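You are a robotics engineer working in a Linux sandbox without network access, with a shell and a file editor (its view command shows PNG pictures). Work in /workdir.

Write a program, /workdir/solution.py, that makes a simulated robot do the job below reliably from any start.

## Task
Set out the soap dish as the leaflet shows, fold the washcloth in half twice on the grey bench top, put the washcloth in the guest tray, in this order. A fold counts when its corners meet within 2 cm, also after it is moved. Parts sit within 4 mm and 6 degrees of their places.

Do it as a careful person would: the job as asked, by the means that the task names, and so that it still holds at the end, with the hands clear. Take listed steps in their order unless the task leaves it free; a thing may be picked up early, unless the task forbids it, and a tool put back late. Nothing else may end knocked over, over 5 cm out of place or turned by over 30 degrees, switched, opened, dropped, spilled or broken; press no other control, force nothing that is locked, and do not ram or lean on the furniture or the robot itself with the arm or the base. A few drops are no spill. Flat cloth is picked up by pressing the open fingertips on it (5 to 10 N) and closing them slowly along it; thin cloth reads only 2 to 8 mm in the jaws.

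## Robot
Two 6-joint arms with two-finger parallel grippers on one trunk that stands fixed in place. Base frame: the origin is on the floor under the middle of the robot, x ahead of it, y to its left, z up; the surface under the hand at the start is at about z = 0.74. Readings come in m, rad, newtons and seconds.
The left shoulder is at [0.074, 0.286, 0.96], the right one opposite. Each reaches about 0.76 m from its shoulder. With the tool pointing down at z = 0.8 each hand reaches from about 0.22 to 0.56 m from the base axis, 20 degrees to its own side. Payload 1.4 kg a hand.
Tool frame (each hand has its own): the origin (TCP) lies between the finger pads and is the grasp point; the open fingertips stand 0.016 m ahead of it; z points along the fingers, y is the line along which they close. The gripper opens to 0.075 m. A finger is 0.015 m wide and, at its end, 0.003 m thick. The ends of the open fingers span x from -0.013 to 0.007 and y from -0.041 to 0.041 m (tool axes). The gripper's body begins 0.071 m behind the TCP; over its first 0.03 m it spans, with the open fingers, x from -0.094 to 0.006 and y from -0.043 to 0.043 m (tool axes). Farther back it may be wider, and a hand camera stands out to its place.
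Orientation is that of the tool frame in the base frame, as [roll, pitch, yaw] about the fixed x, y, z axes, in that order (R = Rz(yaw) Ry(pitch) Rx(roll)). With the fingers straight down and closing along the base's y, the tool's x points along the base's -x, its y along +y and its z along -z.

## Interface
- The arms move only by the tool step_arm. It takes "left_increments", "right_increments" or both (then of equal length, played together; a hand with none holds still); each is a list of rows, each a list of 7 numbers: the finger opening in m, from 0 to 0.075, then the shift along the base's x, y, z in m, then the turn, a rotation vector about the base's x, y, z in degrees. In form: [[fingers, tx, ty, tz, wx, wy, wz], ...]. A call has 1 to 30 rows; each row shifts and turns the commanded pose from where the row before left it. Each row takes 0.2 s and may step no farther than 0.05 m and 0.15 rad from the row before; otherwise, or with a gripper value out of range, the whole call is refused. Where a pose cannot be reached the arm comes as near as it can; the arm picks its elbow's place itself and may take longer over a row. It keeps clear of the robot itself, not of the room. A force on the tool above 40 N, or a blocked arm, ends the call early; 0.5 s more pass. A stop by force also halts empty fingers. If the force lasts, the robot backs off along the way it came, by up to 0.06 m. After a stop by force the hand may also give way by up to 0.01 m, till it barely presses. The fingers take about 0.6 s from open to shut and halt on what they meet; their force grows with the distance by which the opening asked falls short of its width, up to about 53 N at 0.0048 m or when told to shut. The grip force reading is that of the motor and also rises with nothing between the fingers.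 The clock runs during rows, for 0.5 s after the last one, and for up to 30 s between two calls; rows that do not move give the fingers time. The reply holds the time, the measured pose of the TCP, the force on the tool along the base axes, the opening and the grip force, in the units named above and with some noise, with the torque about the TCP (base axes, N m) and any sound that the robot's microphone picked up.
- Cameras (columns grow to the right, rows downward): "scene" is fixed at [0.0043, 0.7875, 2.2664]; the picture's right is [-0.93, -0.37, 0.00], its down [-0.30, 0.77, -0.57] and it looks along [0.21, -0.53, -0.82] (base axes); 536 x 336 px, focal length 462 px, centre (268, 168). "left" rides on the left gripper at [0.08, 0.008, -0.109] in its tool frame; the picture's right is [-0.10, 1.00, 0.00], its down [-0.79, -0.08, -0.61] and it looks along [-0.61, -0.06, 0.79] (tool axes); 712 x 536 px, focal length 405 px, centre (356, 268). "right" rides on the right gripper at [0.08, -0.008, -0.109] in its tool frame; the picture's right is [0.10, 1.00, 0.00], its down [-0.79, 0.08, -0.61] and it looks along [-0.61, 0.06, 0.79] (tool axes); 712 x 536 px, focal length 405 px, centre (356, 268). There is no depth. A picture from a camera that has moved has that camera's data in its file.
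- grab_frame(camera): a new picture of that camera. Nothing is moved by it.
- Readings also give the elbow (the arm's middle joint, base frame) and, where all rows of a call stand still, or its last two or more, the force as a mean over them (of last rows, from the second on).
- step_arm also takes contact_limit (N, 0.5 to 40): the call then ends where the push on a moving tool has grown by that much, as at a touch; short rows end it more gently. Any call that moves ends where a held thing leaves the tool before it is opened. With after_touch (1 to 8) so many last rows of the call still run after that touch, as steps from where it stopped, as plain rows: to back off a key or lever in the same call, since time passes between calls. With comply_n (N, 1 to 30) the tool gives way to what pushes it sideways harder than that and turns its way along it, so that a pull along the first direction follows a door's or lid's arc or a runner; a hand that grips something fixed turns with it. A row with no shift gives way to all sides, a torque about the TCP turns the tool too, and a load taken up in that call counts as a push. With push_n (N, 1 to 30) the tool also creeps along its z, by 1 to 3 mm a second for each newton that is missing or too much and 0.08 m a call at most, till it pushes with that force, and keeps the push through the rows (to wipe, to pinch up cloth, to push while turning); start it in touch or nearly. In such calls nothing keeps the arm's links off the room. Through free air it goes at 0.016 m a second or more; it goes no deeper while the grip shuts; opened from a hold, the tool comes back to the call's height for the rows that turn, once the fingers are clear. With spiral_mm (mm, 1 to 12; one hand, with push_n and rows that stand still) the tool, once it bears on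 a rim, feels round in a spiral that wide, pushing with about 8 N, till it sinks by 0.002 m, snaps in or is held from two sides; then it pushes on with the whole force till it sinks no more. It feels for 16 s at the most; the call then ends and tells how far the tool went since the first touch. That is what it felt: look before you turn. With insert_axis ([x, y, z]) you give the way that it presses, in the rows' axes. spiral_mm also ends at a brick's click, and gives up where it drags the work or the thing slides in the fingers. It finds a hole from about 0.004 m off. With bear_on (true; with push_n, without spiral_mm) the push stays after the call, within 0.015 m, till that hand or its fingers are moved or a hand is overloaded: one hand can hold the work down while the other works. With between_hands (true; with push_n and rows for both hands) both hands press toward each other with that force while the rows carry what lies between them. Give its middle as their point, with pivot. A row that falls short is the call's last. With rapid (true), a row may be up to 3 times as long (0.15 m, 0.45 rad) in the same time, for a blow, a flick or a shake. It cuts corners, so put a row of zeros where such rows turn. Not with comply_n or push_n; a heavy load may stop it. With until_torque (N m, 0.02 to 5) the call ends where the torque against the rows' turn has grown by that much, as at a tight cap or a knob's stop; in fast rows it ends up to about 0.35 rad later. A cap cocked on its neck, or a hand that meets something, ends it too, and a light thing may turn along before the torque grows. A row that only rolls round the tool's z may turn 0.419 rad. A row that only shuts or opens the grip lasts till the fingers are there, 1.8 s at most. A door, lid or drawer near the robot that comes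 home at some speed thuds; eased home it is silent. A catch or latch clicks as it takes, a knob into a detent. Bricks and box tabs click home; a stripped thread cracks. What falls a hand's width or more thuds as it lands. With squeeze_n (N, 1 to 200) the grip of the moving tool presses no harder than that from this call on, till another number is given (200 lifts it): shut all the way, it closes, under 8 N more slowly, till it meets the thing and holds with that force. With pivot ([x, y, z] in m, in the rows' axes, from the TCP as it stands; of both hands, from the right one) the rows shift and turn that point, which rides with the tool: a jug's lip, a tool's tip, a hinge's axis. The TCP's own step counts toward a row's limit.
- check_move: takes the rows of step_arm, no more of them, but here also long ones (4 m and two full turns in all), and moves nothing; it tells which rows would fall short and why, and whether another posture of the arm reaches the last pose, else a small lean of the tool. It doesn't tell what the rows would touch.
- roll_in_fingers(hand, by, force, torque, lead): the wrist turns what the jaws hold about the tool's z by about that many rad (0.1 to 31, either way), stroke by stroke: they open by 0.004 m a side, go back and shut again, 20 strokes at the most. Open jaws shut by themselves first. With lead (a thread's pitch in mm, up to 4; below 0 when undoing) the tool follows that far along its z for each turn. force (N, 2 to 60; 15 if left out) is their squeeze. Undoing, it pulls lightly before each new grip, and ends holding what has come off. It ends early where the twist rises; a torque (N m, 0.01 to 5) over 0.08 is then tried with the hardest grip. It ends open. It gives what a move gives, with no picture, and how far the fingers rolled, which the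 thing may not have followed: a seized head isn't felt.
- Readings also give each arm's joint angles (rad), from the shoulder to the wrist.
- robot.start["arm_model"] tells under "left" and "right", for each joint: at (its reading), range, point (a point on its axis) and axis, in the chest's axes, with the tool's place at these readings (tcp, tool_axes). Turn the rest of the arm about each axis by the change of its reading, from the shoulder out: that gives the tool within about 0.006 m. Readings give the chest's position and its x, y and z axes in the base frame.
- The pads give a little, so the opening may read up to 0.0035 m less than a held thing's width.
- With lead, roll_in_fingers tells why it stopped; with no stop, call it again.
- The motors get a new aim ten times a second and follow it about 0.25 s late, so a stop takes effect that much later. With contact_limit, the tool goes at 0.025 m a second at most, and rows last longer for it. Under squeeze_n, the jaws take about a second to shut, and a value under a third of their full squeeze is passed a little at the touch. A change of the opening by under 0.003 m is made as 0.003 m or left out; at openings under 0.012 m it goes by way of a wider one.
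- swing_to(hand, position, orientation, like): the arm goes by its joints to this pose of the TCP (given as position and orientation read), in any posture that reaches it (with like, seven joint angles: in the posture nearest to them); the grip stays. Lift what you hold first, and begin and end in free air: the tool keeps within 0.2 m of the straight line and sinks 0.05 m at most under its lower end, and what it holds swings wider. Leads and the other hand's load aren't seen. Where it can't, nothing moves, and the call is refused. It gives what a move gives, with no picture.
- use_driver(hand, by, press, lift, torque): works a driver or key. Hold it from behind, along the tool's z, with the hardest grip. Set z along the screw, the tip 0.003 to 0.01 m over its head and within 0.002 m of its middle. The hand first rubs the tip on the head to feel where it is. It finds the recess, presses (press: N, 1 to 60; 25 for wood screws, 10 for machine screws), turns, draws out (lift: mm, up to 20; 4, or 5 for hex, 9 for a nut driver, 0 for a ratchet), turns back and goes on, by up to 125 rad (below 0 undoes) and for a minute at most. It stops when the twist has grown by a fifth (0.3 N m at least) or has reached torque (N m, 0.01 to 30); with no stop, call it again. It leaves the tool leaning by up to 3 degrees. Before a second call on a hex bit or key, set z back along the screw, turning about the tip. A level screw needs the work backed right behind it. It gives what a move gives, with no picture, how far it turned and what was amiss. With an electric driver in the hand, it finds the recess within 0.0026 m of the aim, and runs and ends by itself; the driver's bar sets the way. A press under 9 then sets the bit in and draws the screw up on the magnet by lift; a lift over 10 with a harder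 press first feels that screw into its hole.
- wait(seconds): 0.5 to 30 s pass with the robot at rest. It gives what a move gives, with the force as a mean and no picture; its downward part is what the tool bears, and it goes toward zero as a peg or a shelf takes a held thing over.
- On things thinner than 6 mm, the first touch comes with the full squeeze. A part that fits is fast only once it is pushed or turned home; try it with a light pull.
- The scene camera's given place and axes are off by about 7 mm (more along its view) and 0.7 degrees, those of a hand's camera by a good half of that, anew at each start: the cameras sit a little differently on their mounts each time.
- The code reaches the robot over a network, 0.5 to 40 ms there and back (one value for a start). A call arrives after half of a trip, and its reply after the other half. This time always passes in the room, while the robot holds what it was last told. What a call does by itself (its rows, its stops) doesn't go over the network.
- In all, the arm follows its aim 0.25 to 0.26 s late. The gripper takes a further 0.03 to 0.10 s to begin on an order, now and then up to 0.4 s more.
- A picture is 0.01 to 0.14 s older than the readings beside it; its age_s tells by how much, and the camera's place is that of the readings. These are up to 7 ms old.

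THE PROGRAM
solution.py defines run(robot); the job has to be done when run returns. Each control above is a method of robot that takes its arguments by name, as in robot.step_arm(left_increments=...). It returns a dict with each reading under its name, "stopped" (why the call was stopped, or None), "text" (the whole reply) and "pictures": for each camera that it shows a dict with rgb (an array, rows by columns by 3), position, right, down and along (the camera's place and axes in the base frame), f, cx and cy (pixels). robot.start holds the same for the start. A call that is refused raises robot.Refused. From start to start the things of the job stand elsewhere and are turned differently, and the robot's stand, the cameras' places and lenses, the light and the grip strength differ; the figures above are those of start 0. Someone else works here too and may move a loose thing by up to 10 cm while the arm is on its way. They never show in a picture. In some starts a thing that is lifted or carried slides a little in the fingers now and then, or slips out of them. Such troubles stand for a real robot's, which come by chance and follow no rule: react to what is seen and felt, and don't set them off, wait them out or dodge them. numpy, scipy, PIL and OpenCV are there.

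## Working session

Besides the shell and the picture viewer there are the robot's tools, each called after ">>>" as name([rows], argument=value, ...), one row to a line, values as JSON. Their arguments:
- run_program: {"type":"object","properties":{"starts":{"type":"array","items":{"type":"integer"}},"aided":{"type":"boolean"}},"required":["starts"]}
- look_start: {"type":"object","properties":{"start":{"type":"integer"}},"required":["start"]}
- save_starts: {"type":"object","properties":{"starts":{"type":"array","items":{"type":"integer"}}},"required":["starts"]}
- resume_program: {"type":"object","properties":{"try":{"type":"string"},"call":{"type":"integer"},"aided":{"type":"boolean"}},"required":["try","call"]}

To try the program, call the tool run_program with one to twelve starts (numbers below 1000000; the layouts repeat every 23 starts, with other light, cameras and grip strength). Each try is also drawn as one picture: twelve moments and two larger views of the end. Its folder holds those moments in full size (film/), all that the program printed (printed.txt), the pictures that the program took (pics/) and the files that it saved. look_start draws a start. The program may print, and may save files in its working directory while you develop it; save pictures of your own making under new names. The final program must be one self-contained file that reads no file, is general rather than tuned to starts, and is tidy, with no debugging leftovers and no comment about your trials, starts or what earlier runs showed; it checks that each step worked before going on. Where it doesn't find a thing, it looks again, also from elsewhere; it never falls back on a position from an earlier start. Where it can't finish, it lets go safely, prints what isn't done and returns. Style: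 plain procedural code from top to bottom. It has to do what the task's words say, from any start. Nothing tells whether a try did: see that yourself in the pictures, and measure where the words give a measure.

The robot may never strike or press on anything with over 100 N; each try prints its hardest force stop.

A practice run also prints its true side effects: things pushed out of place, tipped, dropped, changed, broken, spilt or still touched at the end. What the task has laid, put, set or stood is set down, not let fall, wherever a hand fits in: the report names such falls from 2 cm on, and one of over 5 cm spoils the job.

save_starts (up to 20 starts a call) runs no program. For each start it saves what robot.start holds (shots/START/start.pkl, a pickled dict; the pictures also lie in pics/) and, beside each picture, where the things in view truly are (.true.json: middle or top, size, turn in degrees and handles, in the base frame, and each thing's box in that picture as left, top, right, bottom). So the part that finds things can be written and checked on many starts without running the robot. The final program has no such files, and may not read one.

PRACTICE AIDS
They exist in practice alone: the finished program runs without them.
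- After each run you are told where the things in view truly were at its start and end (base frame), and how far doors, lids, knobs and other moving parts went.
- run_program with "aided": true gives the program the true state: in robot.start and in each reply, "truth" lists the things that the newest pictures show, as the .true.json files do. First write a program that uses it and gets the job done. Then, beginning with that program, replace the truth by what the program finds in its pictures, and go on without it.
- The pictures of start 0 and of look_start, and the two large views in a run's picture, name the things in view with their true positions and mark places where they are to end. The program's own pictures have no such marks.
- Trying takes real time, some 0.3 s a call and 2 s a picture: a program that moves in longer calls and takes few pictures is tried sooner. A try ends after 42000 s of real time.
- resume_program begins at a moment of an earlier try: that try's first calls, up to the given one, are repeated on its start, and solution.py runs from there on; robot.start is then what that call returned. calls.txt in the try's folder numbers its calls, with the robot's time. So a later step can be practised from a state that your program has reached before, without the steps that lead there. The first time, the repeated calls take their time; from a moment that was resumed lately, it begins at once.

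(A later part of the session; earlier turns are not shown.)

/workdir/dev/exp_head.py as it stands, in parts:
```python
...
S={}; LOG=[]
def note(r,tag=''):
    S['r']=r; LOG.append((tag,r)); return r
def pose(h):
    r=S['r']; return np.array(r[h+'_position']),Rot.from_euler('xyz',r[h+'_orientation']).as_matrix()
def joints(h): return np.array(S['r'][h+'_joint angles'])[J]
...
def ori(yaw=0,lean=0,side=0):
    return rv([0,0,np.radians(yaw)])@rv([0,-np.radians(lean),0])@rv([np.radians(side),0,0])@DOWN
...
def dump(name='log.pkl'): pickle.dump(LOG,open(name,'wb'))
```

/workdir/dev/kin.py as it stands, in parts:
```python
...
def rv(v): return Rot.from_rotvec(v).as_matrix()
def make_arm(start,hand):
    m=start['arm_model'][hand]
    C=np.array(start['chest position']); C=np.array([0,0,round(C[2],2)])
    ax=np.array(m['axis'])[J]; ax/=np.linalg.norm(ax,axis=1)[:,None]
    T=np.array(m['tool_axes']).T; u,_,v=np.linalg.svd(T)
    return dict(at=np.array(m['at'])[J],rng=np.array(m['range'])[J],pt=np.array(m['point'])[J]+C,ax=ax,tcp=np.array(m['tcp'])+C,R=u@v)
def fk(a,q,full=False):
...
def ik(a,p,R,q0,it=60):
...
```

View /workdir/view/m.png

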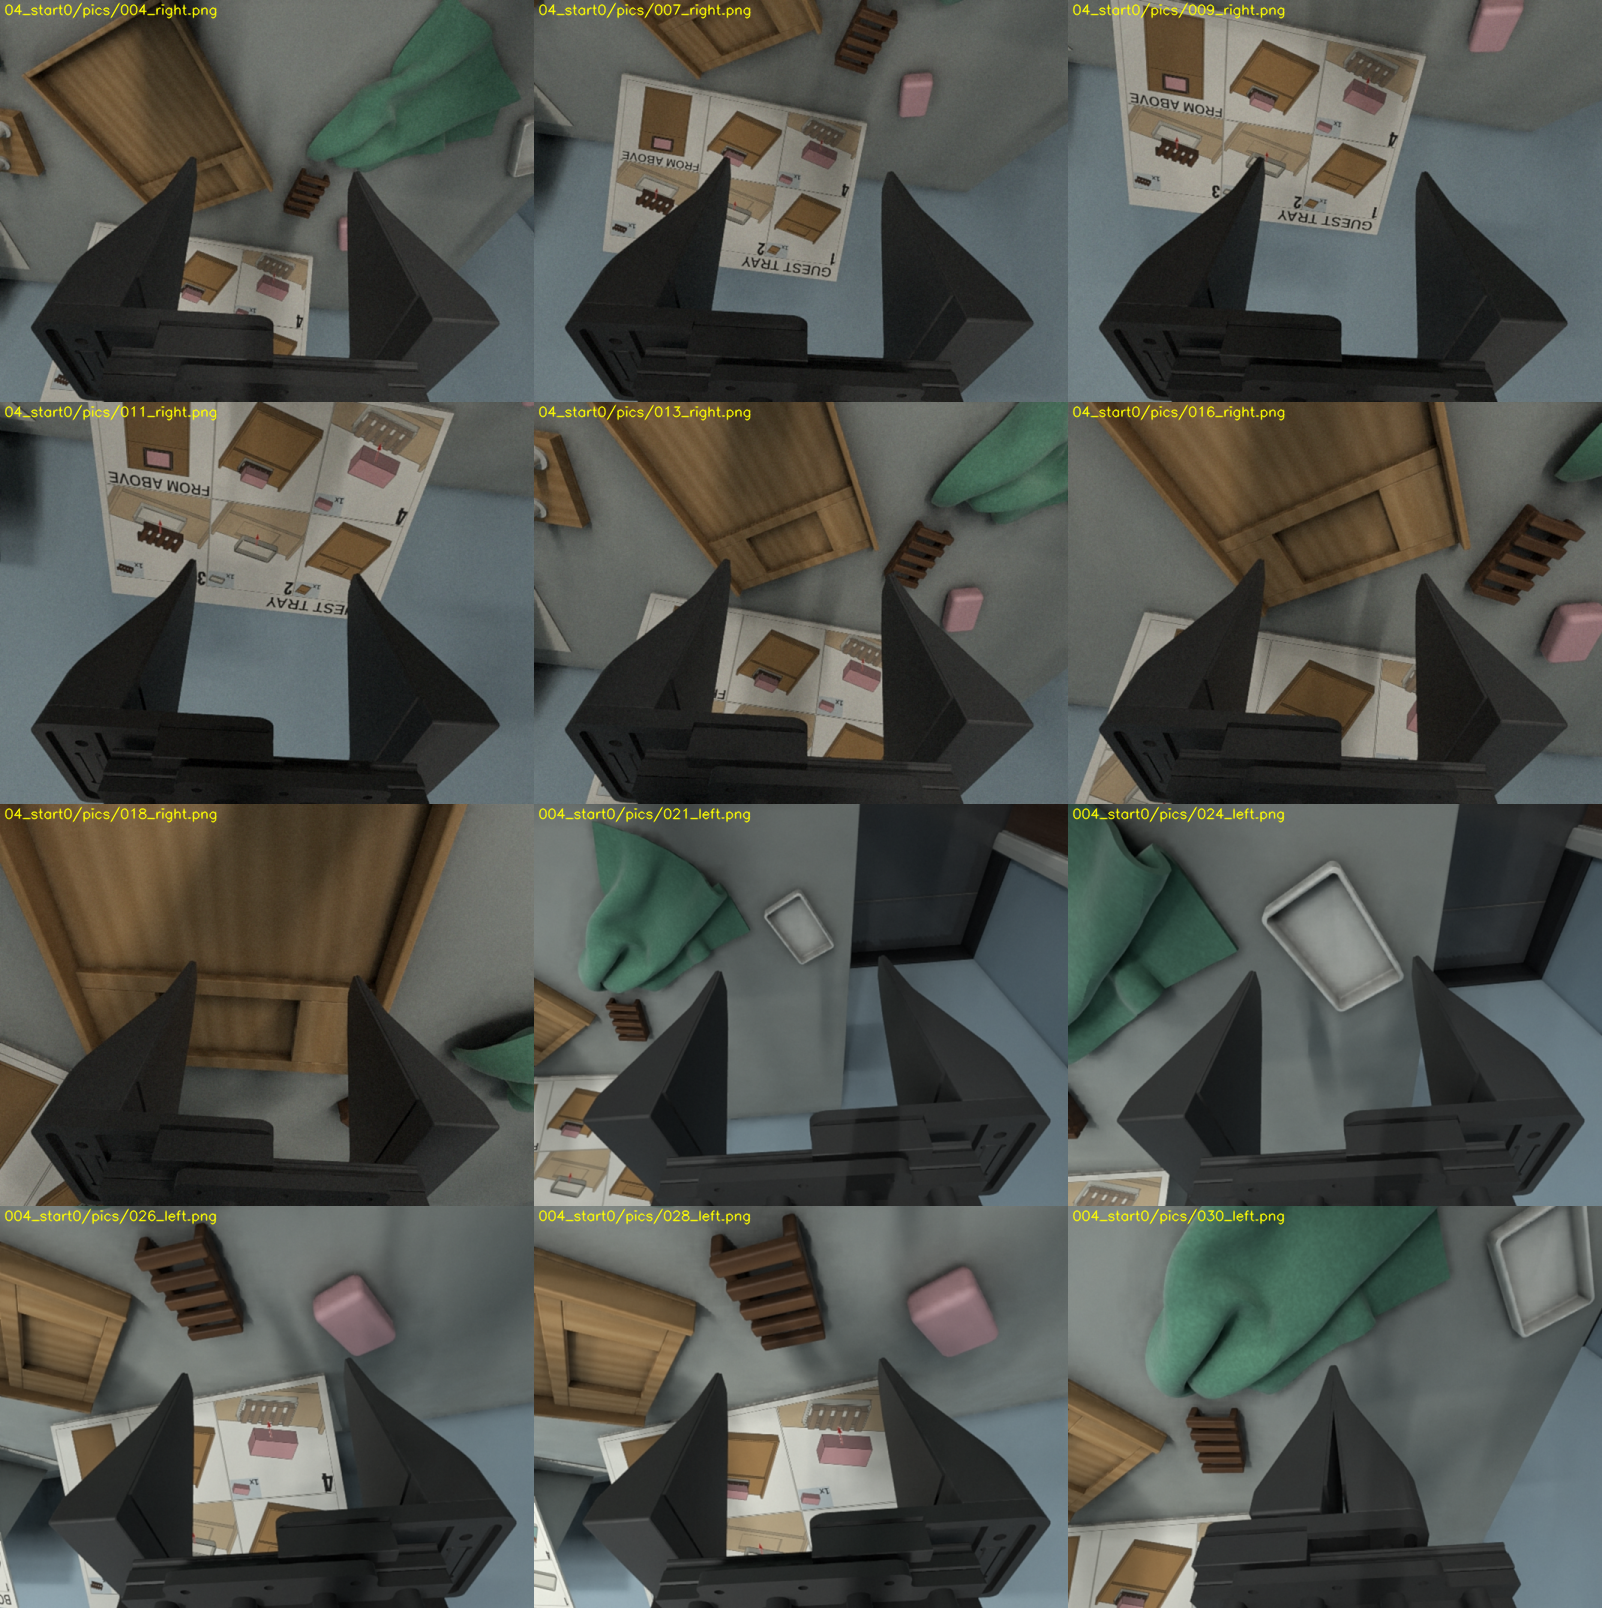

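```bash
cd /workdir; python3 - <<'EOF'
import pickle,cv2,numpy as np
L=pickle.load(open('runs/004_start0/log.pkl','rb'))
for i,(t,r) in enumerate(L):
    if 'left_position' in r:
        ls=[l for l in r['text'].split('\n') if not any(l.startswith(k) for k in ('left_','right_','chest','time_s'))]
        print(i,r['time_s'],r['left_joint angles'],r['right_joint angles'],ls)
    else: print(i,r['text'],r['taken'],{k:(v['age_s'] if 'age_s' in v else None) for k,v in r['pictures'].items()})
a=cv2.imread('runs/004_start0/pics/011_right.png')[0:300,100:620][::-1,::-1]
b=cv2.imread('runs/004_start0/pics/009_right.png')[0:320,50:490][::-1,::-1]
a=cv2.resize(a,None,fx=2.5,fy=2.5,interpolation=cv2.INTER_CUBIC);b=cv2.resize(b,(1300,945),interpolation=cv2.INTER_CUBIC)
cv2.imwrite('view/m.png',np.clip(np.r_[a,b]*1.4,0,255).astype(np.uint8))
EOF
```

```text
0 0.0 [0.782, 0.325, 0.0, 1.347, 1.468, 1.578, 0.77] [0.166, 0.211, 0.0, 1.686, 1.241, 1.56, 0.164] []
1 1.0 [0.78, 0.325, 0.0, 1.347, 1.466, 1.578, 0.77] [0.166, 0.211, 0.0, 1.686, 1.241, 1.56, 0.164] ["left joints allow a turn about the tool's z of: [2.967, -1.222]"]
2 2.6 [0.293, 0.08, 0.0, 1.525, 1.52, 1.58, 0.312] [0.166, 0.211, 0.0, 1.686, 1.241, 1.56, 0.164] ['left hand out of reach, approached as far as the arm can: row 5 (row 5: joint 4 at its end (1 is at the shoulder); short by 0.012 m and 0.0 rad)', "left joints allow a turn about the tool's z of: [2.269, -1.745]"]
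3 3.9 [0.291, 0.08, 0.0, 1.525, 1.522, 1.58, 0.3] [0.377, 0.257, 0.0, 1.347, 1.518, 1.562, 0.368] ['right hand out of reach, approached as far as the arm can: row 4 (row 4: joint 4 at its end (1 is at the shoulder); short by 0.034 m and 0.0 rad)', "right joints allow a turn about the tool's z of: [1.745, -2.618]"]
4 taken  {'right': 0.051}
5 5.3 [0.291, 0.08, 0.0, 1.525, 1.522, 1.58, 0.3] [0.445, 0.239, 0.0, 1.323, 1.173, 1.772, 0.405] ["right joints allow a turn about the tool's z of: [1.571, -2.618]"]
6 taken  {'right': 0.028}
7 6.5 [0.291, 0.08, 0.0, 1.525, 1.522, 1.58, 0.3] [0.442, 0.136, 0.0, 1.765, 0.538, 1.871, 0.328] ["right joints allow a turn about the tool's z of: [1.745, -2.443]"]
8 taken  {'right': 0.027}
9 7.6 [0.291, 0.08, 0.0, 1.527, 1.522, 1.58, 0.298] [0.225, 0.14, 0.0, 1.892, 0.248, 1.765, 0.18] ["right joints allow a turn about the tool's z of: [1.92, -2.269]"]
10 taken  {'right': 0.036}
11 9.8 [0.291, 0.079, 0.0, 1.527, 1.522, 1.58, 0.298] [0.136, 0.648, 0.0, 0.941, 1.513, 1.56, 0.131] ['right hand out of reach, approached as far as the arm can: row 8 (row 8: joint 4 at its end (1 is at the shoulder); short by 0.009 m and 0.122 rad)', "right joints allow a turn about the tool's z of: [1.92, -2.269]"]
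12 taken  {'right': 0.039}
13 11.2 [0.291, 0.079, 0.0, 1.527, 1.522, 1.58, 0.298] [0.099, 1.122, 0.0, 0.548, 1.506, 1.559, 0.099] ["right joints allow a turn about the tool's z of: [1.92, -2.094]"]
14 taken  {'right': 0.039}
15 12.7 [0.291, 0.079, 0.0, 1.527, 1.522, 1.58, 0.298] [0.129, 0.991, 0.0, 1.056, 1.127, 1.56, -0.354] ["right joints allow a turn about the tool's z of: [2.443, -1.571]"]
16 taken  {'right': 0.05}
17 14.8 [0.291, 0.079, 0.0, 1.527, 1.522, 1.58, 0.298] [0.038, 0.251, 0.0, 1.408, 1.419, 1.585, -0.033] ["right joints allow a turn about the tool's z of: [2.094, -2.094]"]
18 15.5 [0.295, 0.08, 0.0, 1.527, 1.525, 1.58, 0.3] [0.038, 0.251, 0.0, 1.408, 1.429, 1.588, -0.021] ['left hand out of reach, approached as far as the arm can: row 1 (row 1: joint 4 at its end (1 is at the shoulder); short by 0.032 m and 0.0 rad)', "left joints allow a turn about the tool's z of: [2.443, -1.745]"]
19 taken  {'left': 0.044}
20 17.3 [0.209, 0.595, 0.0, 1.66, 0.925, 1.576, 0.209] [0.038, 0.251, 0.0, 1.41, 1.429, 1.59, -0.021] ["left joints allow a turn about the tool's z of: [2.269, -1.92]"]
21 taken  {'left': 0.046}
22 19.5 [0.572, 1.154, 0.0, 0.532, 1.04, 1.618, 0.208] [0.037, 0.251, 0.0, 1.41, 1.429, 1.59, -0.021] ["left joints allow a turn about the tool's z of: [2.269, -1.92]"]
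23 taken  {'left': 0.027}
24 20.6 [0.646, 1.332, 0.0, 0.302, 1.026, 1.7, 0.239] [0.037, 0.251, 0.0, 1.41, 1.429, 1.59, -0.021] ['left hand out of reach, approached as far as the arm can: row 2 (row 2: the arm is stretched; short by 0.011 m and 0.017 rad)', "left joints allow a turn about the tool's z of: [0.0, -0.175]"]
25 taken  {'left': 0.025}
26 22.2 [0.565, 0.822, 0.0, 1.065, 1.269, 1.602, 0.543] [0.037, 0.251, 0.0, 1.41, 1.429, 1.59, -0.021] ["left joints allow a turn about the tool's z of: [2.618, -1.396]"]
27 taken  {'left': 0.022}
28 taken  {'scene': 0.092}
```

View /workdir/view/m.png

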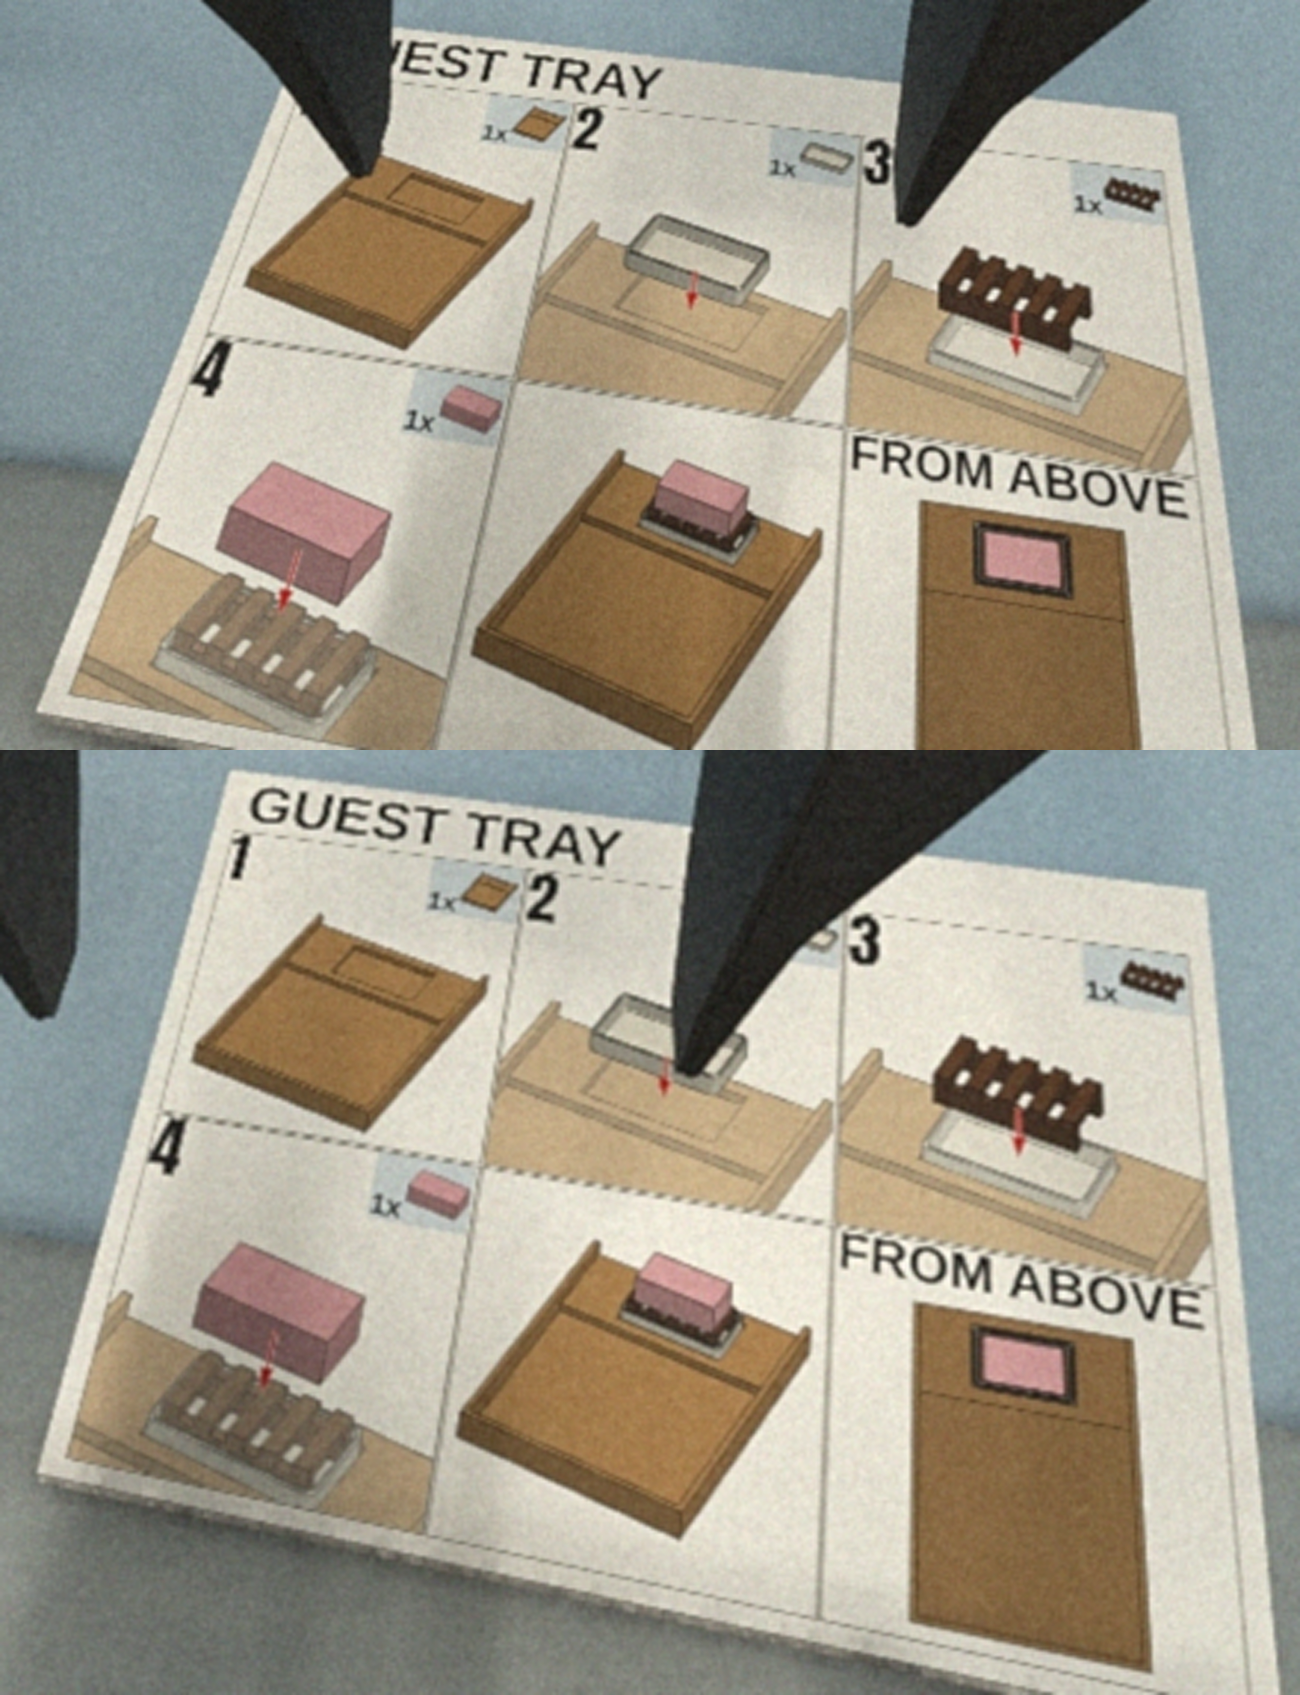

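```bash
cd /workdir; python3 - <<'EOF'
import cv2,numpy as np
d='runs/004_start0/pics/'
def c(f,x,y,w,h,s): return cv2.resize(cv2.imread(d+f)[y:y+h,x:x+w],None,fx=s,fy=s,interpolation=cv2.INTER_CUBIC)
a=c('016_right.png',160,30,400,260,3)
b=np.c_[c('024_left.png',240,60,220,220,2),c('028_left.png',220,0,190,220,2),c('028_left.png',470,30,190,220,2)]
cv2.imwrite('view/m.png',np.clip(np.r_[a,b]*1.4,0,255).astype(np.uint8))
EOF
```

```text
Traceback (most recent call last):
  File "<stdin>", line 5, in <module>
ValueError: all the input array dimensions except for the concatenation axis must match exactly, but along dimension 1, the array at index 0 has size 440 and the array at index 1 has size 380
```

View /workdir/view/m.png

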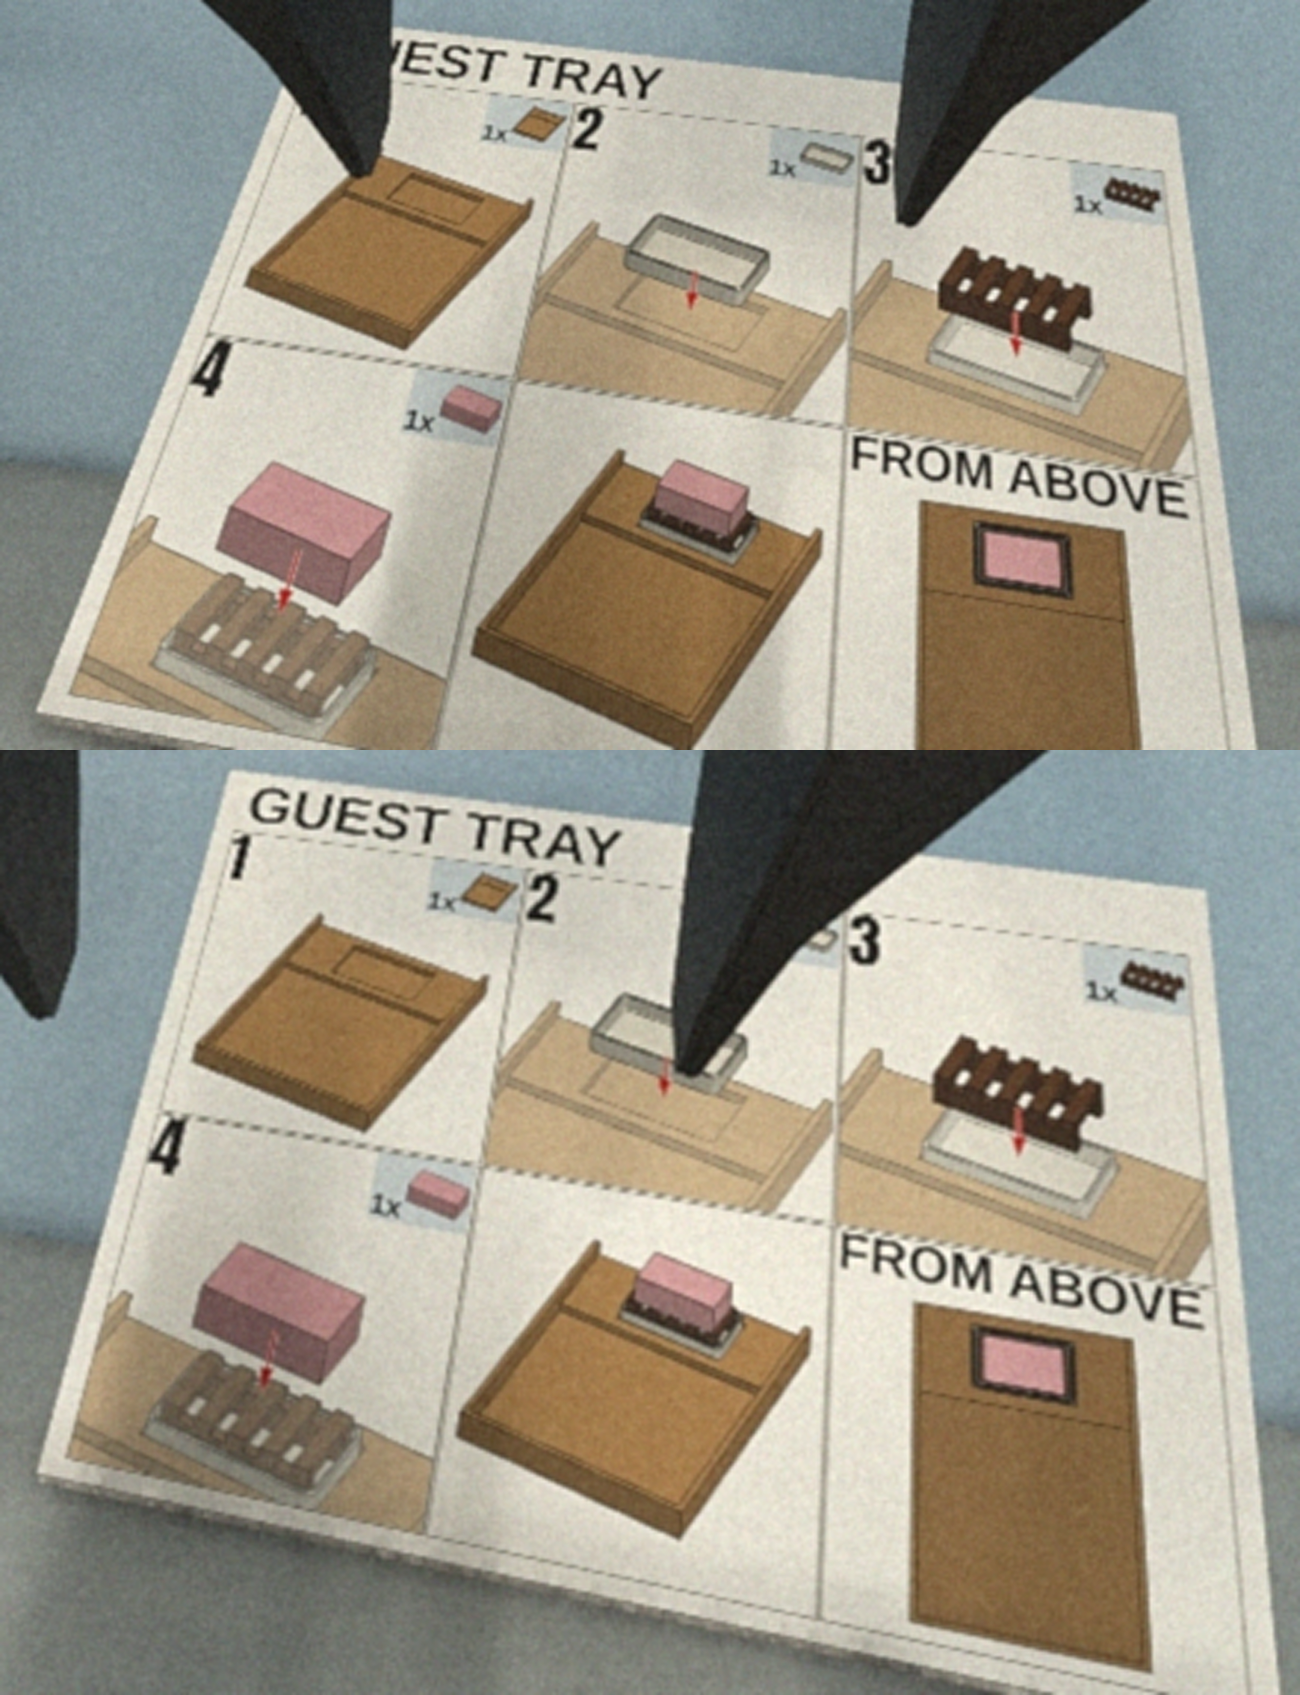

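```bash
cd /workdir; python3 - <<'EOF'
import cv2,numpy as np
d='runs/004_start0/pics/'
def c(f,x,y,w,h,s): return cv2.resize(cv2.imread(d+f)[y:y+h,x:x+w],None,fx=s,fy=s,interpolation=cv2.INTER_CUBIC)
a=c('016_right.png',160,30,400,260,3)
b=np.hstack([c('024_left.png',240,60,220,220,2),c('028_left.png',220,0,190,220,2),c('028_left.png',470,30,190,220,2)])
cv2.imwrite('view/m.png',np.clip(np.vstack([a,b])*1.4,0,255).astype(np.uint8))
EOF
```

```text
(no output)
```

View /workdir/view/m.png

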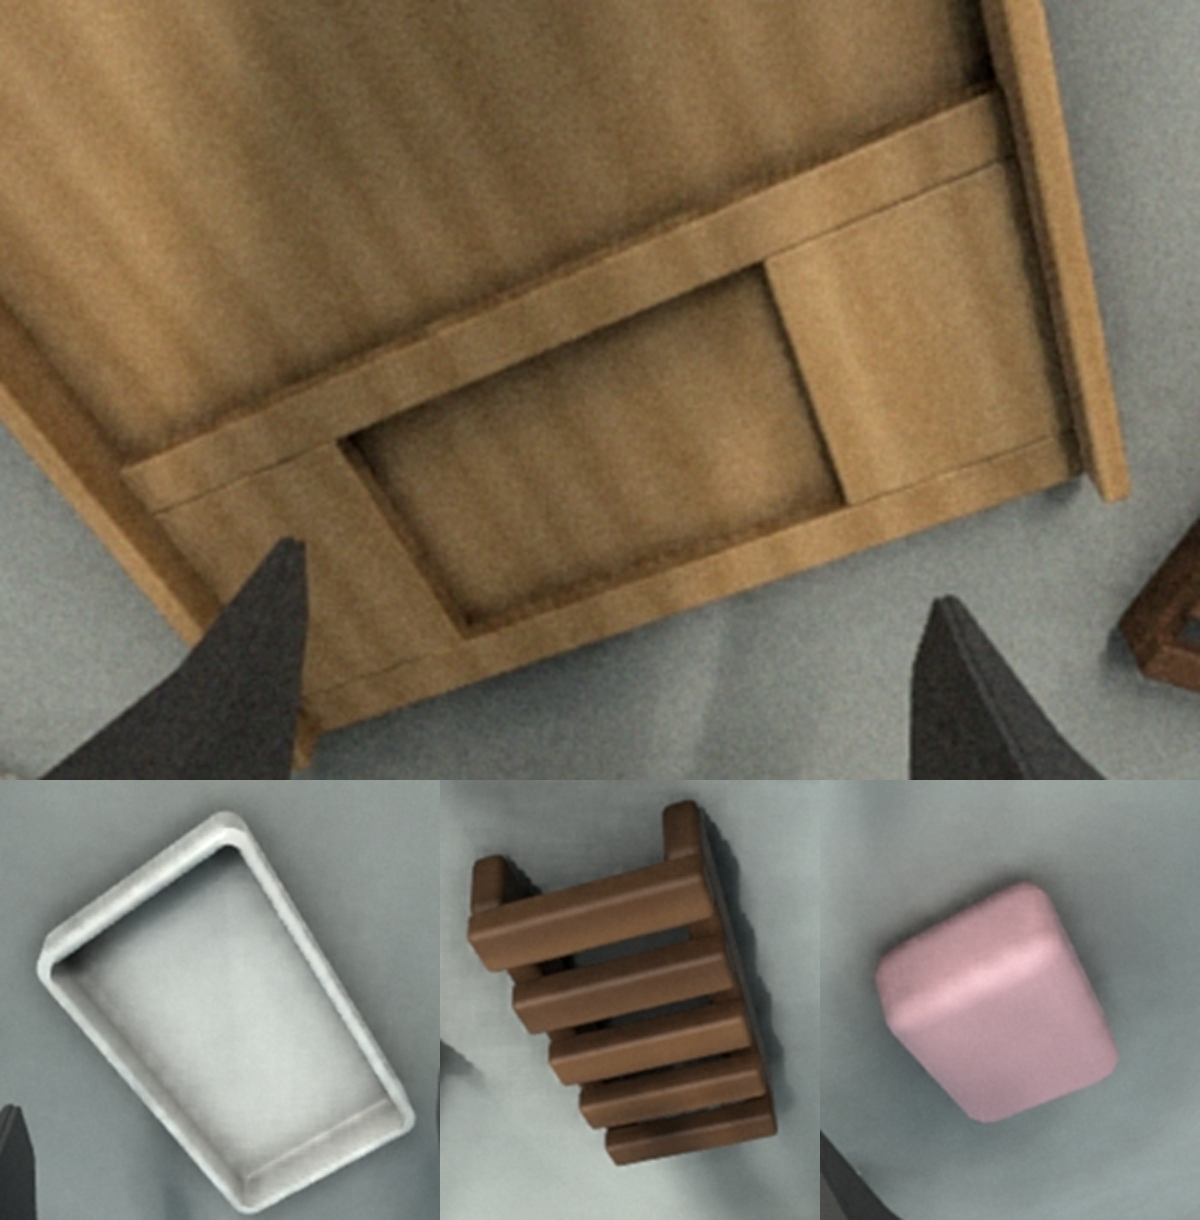

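```bash
cd /workdir; cat >> dev/exp_head.py <<'EOF'
ARM={};CMD={}
CAMP={};CAMR={}
def init(robot):
    st=robot.start; note(st,'start')
    for h in('left','right'):
        ARM[h]=make_arm(st,h); ARM[h]['rng']=ARM[h]['rng']+[0.03,-0.03]; CMD[h]=pose(h)
        p,R=pose(h)
        if h in st['pictures']:
            c=st['pictures'][h]
            CAMP[h]=R.T@(np.array(c['position'])-p);CAMR[h]=R.T@np.array([c['right'],c['down'],c['along']]).T
def seed(h,p):
    b=ARM[h]['pt'][0]; a=np.arctan2(p[1]-b[1],p[0]-b[0])*ARM[h]['ax'][0][2]
    return np.array([a,0.6,1.3,1.1,1.57,0.])
def solve(h,p,R):
    return ik(ARM[h],np.array(p,float),R,seed(h,p))
def rows_of(h,poses,g):
    p0,R0=CMD[h];rows=[]
    for p,R in poses:
        rows.append([float(g),*map(float,p-p0),*map(float,np.degrees(Rot.from_matrix(R@R0.T).as_rotvec()))]);p0,R0=p,R
    CMD[h]=(p0,R0);return rows
def report(h,tag):
    r=S['r'];pp,RR=pose(h);p,R=CMD[h]
    ls=[l for l in r['text'].split('\n') if not any(l.startswith(k) for k in ('left_','right_','chest','time_s','left joints','right joints'))]
    print(f"{r['time_s']:.1f} {h} {tag} err",np.round((pp-p)*1000,1),np.round(np.degrees(Rot.from_matrix(RR@R.T).as_rotvec()),2),'F',r[h+'_contact_force'],'w',r[h+'_grip_width'],r['stopped'],ls)
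def jmove(robot,h,p,R,g=0.075,tag='',**kw):
    q1,e=solve(h,p,R); q0,_=ik(ARM[h],*CMD[h],joints(h))
    for n in range(1,60):
        P=[fk(ARM[h],q0+(q1-q0)*i/n) for i in range(n+1)]
        if all(np.linalg.norm(a[0]-b[0])<0.045 and Rot.from_matrix(a[1]@b[1].T).magnitude()<0.135 for a,b in zip(P,P[1:])):break
    rows=rows_of(h,P[1:],g)
    for i in range(0,len(rows),30): note(robot.step_arm(**{h+'_increments':rows[i:i+30]},**kw),tag)
    report(h,tag)
def lmove(robot,h,p,R=None,g=0.075,step=0.04,tag='',**kw):
    p0,R0=CMD[h]; R=R0 if R is None else R; p=np.array(p,float);w=Rot.from_matrix(R@R0.T).as_rotvec()
    n=int(max(1,np.ceil(np.linalg.norm(p-p0)/step),np.ceil(np.linalg.norm(w)/0.13)))
    rows=rows_of(h,[(p0+(p-p0)*i/n,rv(w*i/n)@R0) for i in range(1,n+1)],g)
    for i in range(0,len(rows),30): note(robot.step_arm(**{h+'_increments':rows[i:i+30]},**kw),tag)
    report(h,tag)
def shot(robot,h,tag=''):
    r=robot.grab_frame(camera=h); LOG.append(('pic',dict(cam=h,pic=r['pictures'][h],truth=r.get('truth'),read=S['r'],tag=tag))); return r
EOF
cat > solution.py <<'EOF'
exec(open('/workdir/dev/exp_head.py').read())
def run(robot):
    init(robot)
    tr=[t for t in robot.start['truth'] if t['name']=='guest tray'][0] if isinstance(robot.start['truth'],list) else None
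    print(type(robot.start['truth']),tr)
    T=np.array(tr['centre'])
    rng=np.random.default_rng(1)
    for h,o in(('right','left'),('left','right')):
        jmove(robot,o,[0.25,0.45 if o=='left' else -0.5,0.98],ori(0,0))
        n=0
        while n<22:
            p=np.array([rng.uniform(0.25,0.55),rng.uniform(-0.4,0.2),rng.uniform(0.86,1.02)])
            R=ori(rng.uniform(-100,100),rng.uniform(-15,25),rng.uniform(-15,15))
            c=CAMR[h].T@(R.T@(T-p)-CAMP[h]);u=c[:2]/c[2]*405+[356,268]
            if not(c[2]>0 and 220<u[0]<490 and 90<u[1]<190):continue
            q,e=solve(h,p,R)
            if e>1e-4:continue
            jmove(robot,h,p,R,g=0.075 if n%2 else 0.0);shot(robot,h);n+=1
    dump()
EOF
```

```text
(no output)
```

>>> run_program(starts=[5,9], aided=true)

```text
start 5: the program ran to its end; ended at 102 s after 90 calls; force stops 0; side effects: none; picture: runs/005_start5/film.png
truly, at the start (base frame, m): guest tray middle [0.485, -0.169, 0.753], turned 78.0 degrees; soap dish middle [0.313, 0.321, 0.749], turned 120.0 degrees; slatted soap rest middle [0.621, 0.17, 0.751], turned -43.0 degrees; soap bar middle [0.466, 0.338, 0.753], turned -29.0 degrees; washcloth middle [0.409, 0.11, 0.758], its own corners [[0.441, 0.112, 0.743], [0.488, 0.013, 0.743], [0.267, 0.105, 0.746], [0.412, 0.254, 0.744]], 43% lying open; grey bench top top [0.585, -0.35, 0.74], turned -90.0 degrees; guest tray top [0.523, -0.177, 0.745], turned 78.0 degrees
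truly, at the end (base frame, m): guest tray middle [0.485, -0.169, 0.753], turned 78.0 degrees; soap dish middle [0.313, 0.321, 0.749], turned 120.0 degrees; slatted soap rest middle [0.621, 0.17, 0.751], turned -43.0 degrees; soap bar middle [0.466, 0.338, 0.753], turned -29.0 degrees; washcloth middle [0.409, 0.11, 0.758], its own corners [[0.441, 0.112, 0.743], [0.488, 0.013, 0.743], [0.267, 0.105, 0.746], [0.412, 0.254, 0.744]], 43% lying open; grey bench top top [0.585, -0.35, 0.74], turned -90.0 degrees; guest tray top [0.523, -0.177, 0.745], turned 78.0 degrees; peg deck middle [0.35, -0.545, 0.762], turned -90.0 degrees; long peg middle [0.505, -0.513, 0.783], turned -90.0 degrees; long peg middle [0.505, -0.465, 0.783], turned -90.0 degrees; long peg middle [0.505, -0.417, 0.783], turned -90.0 degrees; amber bottle middle [0.297, -0.76, 0.785], turned -90.0 degrees; long peg block middle [0.535, -0.465, 0.75], turned -90.0 degrees; long peg middle [0.565, -0.489, 0.783], turned -90.0 degrees; guest tray leaflet middle [0.793, -0.044, 0.873], turned -90.0 degrees; long peg middle [0.565, -0.441, 0.783], turned -90.0 degrees
] [-0.3  -0.37 -2.73] F [-4.3, -0.6, -2.2] w 0.0 None []
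42.5 right  err [ 1.1 -6.1 -4.4] [-1.22  0.58  2.18] F [3.0, 0.6, 1.9] w 0.0751 None []
44.3 right  err [4.7 0.3 5.4] [ 1.42 -1.86  2.18] F [-6.5, -1.9, -2.4] w 0.0 None []
47.8 right  err [-1.2  1.  -4.4] [-0.35  1.84 -1.73] F [3.7, -0.4, 1.6] w 0.0751 None []
52.5 right  err [-0.7 -1.2  5.6] [ 1.13 -1.8   2.11] F [-5.8, -0.4, -1.5] w 0.0 None []
58.1 right  err [-0.2  1.1 -7. ] [ 0.3   1.71 -2.9 ] F [3.4, 0.2, 1.0] w 0.0751 None []
61.1 right  err [ 3.8  1.2 -2.1] [1.29 0.54 1.8 ] F [1.9, -2.3, 1.4] w 0.0751 None []
64.4 left  err [-5.3  7.6 -0.3] [ 1.17  0.43 -0.49] F [-3.7, 1.8, -1.3] w 0.0 None []
65.8 left  err [-7.4  3.7 -0.1] [-0.22  1.64 -2.14] F [-3.8, 3.2, -1.3] w 0.0751 None []
67.3 left  err [ 0.5  2.3 -2.5] [ 1.4   0.93 -2.01] F [1.3, -1.1, 2.4] w 0.0 None []
69.1 left  err [1.6 0.4 0.2] [-0.22 -1.8  -1.95] F [-3.3, 2.8, -2.6] w 0.0747 None []
71.2 left  err [-4.1  4.1  4.8] [-0.47  1.25  0.92] F [-1.4, 3.6, -0.1] w 0.0 None []
72.9 left  err [  5.9   0.1 -10.4] [ 0.93 -0.15  1.28] F [-0.7, 0.8, -2.3] w 0.0751 None []
74.8 left  err [ 1.1  6.3 12. ] [ 0.03 -1.19 -1.05] F [1.0, -0.1, 1.3] w 0.0 None []
76.0 left  err [-5.7 -2.1 -3.8] [0.3  2.55 2.97] F [2.8, -2.3, 1.7] w 0.0751 None []
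77.0 left  err [-6.6 -3.9 -7.1] [-0.07  2.77  0.48] F [2.7, -2.8, 1.8] w 0.0 None []
79.9 left  err [-5.1  8.7  1.5] [ 1.51  0.7  -3.17] F [-2.7, 4.7, -1.7] w 0.0751 None []
82.1 left  err [-0.7 -0.8  5.2] [-0.25 -1.75 -2.77] F [-3.3, 5.1, -2.4] w 0.0 None []
83.5 left  err [-4.7  7.3  3.9] [ 1.61 -0.77 -1.05] F [-3.4, 4.3, -2.0] w 0.0751 None []
87.6 left  err [-5.  -4.9  4.8] [-1.86  0.28  2.04] F [-5.3, 4.6, -2.1] w 0.0 None []
89.2 left  err [ 5.3 -5.5 -7.1] [ 0.67 -0.62  2.02] F [4.0, -3.2, 2.3] w 0.0751 None []
90.8 left  err [ -1.4   3.  -10.7] [ 1.68  1.49 -3.19] F [3.6, -4.5, 1.5] w 0.0 None []
91.7 left  err [-9.4 -2.6 -3.3] [-0.23  2.77  1.01] F [3.0, -4.0, 2.3] w 0.0747 None []
93.4 left  err [ -2.9   7.4 -13.8] [ 3.74  0.86 -1.24] F [3.7, -2.9, 0.4] w 0.0 None []
95.7 left  err [ 2.1 -6.6 -6.8] [-0.05  0.72 -2.88] F [2.3, -2.9, 0.4] w 0.0747 None []
97.9 left  err [ 1.3 -1.4  5.4] [-0.38 -1.5   3.08] F [-4.1, 4.8, -2.5] w 0.0 None []
99.1 left  err [-4.5 -5.1  8.2] [-1.88 -0.33  0.09] F [-3.7, 4.7, -2.3] w 0.0751 None []
100.8 left  err [ -5.7   6.1 -10.3] [3.06 2.57 2.16] F [3.9, -1.9, -0.3] w 0.0 None []
102.0 left  err [-1.4  2.7 14.2] [-0.45 -0.55 -2.31] F [0.0, 0.1, 2.0] w 0.0751 None []

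start 9: the program ran to its end; ended at 105 s after 90 calls; force stops 0; side effects: none; picture: runs/005_start9/film.png
truly, at the start (base frame, m): guest tray middle [0.472, -0.184, 0.753], turned -30.0 degrees; soap dish middle [0.354, 0.292, 0.749], turned -70.0 degrees; slatted soap rest middle [0.598, 0.242, 0.751], turned -100.0 degrees; soap bar middle [0.459, 0.306, 0.753], turned -107.0 degrees; washcloth middle [0.459, 0.11, 0.758], its own corners [[0.491, 0.112, 0.743], [0.538, 0.013, 0.743], [0.317, 0.105, 0.746], [0.462, 0.253, 0.744]], 43% lying open; grey bench top top [0.635, -0.35, 0.74], turned -90.0 degrees; guest tray top [0.453, -0.218, 0.745], turned -30.0 degrees
truly, at the end (base frame, m): guest tray middle [0.472, -0.184, 0.753], turned -30.0 degrees; soap dish middle [0.354, 0.292, 0.749], turned -70.0 degrees; soap bar middle [0.459, 0.306, 0.753], turned -107.0 degrees; washcloth middle [0.459, 0.11, 0.758], its own corners [[0.491, 0.112, 0.743], [0.538, 0.013, 0.743], [0.317, 0.105, 0.746], [0.462, 0.253, 0.744]], 43% lying open; grey bench top top [0.635, -0.35, 0.74], turned -90.0 degrees; guest tray top [0.453, -0.218, 0.745], turned -30.0 degrees; peg deck middle [0.4, -0.545, 0.762], turned -90.0 degrees; amber bottle middle [0.347, -0.76, 0.785], turned -90.0 degrees; long peg middle [0.555, -0.513, 0.783], turned -90.0 degrees; long peg middle [0.555, -0.465, 0.783], turned -90.0 degrees; long peg middle [0.555, -0.417, 0.783], turned -90.0 degrees; mini funnel middle [0.443, -0.77, 0.767], turned -90.0 degrees; amber bottle middle [0.353, -0.828, 0.785], turned -50.0 degrees; long peg block middle [0.585, -0.465, 0.75], turned -90.0 degrees; long peg middle [0.615, -0.489, 0.783], turned -90.0 degrees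; long peg middle [0.615, -0.441, 0.783], turned -90.0 degrees
] [-1.5   0.28 -2.51] F [-4.6, 0.9, -0.2] w 0.0 None []
47.4 right  err [ 2.7 -0.8 -1.2] [0.49 0.11 1.44] F [3.3, -0.1, 0.6] w 0.0749 None []
51.2 right  err [ 0.5 -3.6  9.2] [-0.49 -0.33 -3.25] F [0.1, -0.4, 1.4] w 0.0 None []
54.3 right  err [-1.5 -3.4  1.3] [ 0.34 -1.35  2.72] F [-3.8, -0.8, -1.7] w 0.0749 None []
56.7 right  err [-3.9  2.4 -6.5] [ 0.14  2.44 -3.  ] F [3.3, -0.4, 0.9] w 0.0 None []
61.5 right  err [-1.  -1.3  4.9] [ 1.13 -1.8   2.39] F [-5.6, 0.6, -0.9] w 0.0749 None []
64.9 right  err [ 3.9  5.4 -1. ] [ 1.13  0.25 -3.3 ] F [2.3, -2.5, 0.2] w 0.0749 None []
68.3 left  err [-4.4  9.1 -0.4] [ 1.33  0.37 -0.43] F [-3.9, 1.9, -2.1] w 0.0 None []
70.1 left  err [0.8 3.3 2.6] [-0.09 -0.23  1.62] F [-3.4, 3.2, -2.0] w 0.0749 None []
71.5 left  err [-2.8  1.8 -5.9] [ 0.93  2.25 -2.35] F [3.3, -3.5, 1.9] w 0.0 None []
73.0 left  err [ 0.5  1.1 -0.5] [ 1.08  0.8  -1.78] F [1.0, -0.9, 2.1] w 0.0749 None []
75.2 left  err [-3.7 -0.2  2.2] [-1.64  0.94  0.94] F [-3.2, 4.6, -2.0] w 0.0 None []
76.6 left  err [ 6.2 -0.5 -0.7] [ 0.23 -2.05  2.46] F [-2.2, 3.9, -2.2] w 0.0749 None []
78.3 left  err [ 1.2  8.3 12.7] [ 0.39 -1.52 -1.56] F [0.0, 0.7, 1.0] w 0.0 None []
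79.5 left  err [-6.  -2.6 -2.7] [0.23 2.2  2.71] F [3.4, -3.4, 2.1] w 0.0749 None []
80.5 left  err [-8.  -4.9 -6.9] [0.03 2.83 0.48] F [1.8, -3.5, 1.0] w 0.0 None []
83.2 left  err [-6.   9.6  0.4] [ 1.61  0.63 -3.3 ] F [-2.8, 3.6, -1.0] w 0.0749 None []
85.3 left  err [-1.2  1.9  4.2] [ 0.57 -2.23 -2.08] F [-4.8, 5.6, -1.7] w 0.0 None []
86.5 left  err [  0.2 -10.2   0.2] [-2.26  0.51 -1.93] F [2.1, -2.7, 1.6] w 0.0749 None []
88.0 left  err [-4.4  7.   1.3] [ 1.74 -0.9  -1.04] F [-5.0, 4.8, -2.5] w 0.0 None []
92.0 left  err [-5.7 -6.5  7. ] [-2.16  0.22  2.  ] F [-4.3, 3.3, -1.4] w 0.0749 None []
93.6 left  err [ 5.4 -4.8 -7. ] [ 0.85 -0.76  2.3 ] F [3.4, -3.9, 1.3] w 0.0 None []
95.6 left  err [ -0.1   2.  -10.4] [ 1.14  1.58 -0.91] F [3.3, -3.4, 1.2] w 0.0749 None []
96.6 left  err [-11.5  -2.4  -5. ] [-0.23  3.01  0.75] F [2.0, -4.0, 1.6] w 0.0 None []
98.2 left  err [ -2.4   6.8 -12. ] [ 3.75  0.5  -1.32] F [3.5, -2.9, 0.6] w 0.0746 None []
99.6 left  err [ 3.2 -6.1 10.9] [-2.57 -1.44 -2.28] F [-2.3, 2.8, -0.7] w 0.0 None []
101.9 left  err [-6.2  2.8 -7.5] [ 1.98  1.86 -2.7 ] F [1.9, -2.3, 1.4] w 0.0749 None []
104.3 left  err [0.2 0.4 4.7] [-0.28 -1.22  2.15] F [-6.0, 3.9, -1.5] w 0.0 None []
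105.3 left  err [-1.9 -6.5 11. ] [-3.01 -0.37  0.69] F [-4.3, 2.5, -2.0] w 0.0749 None []
```

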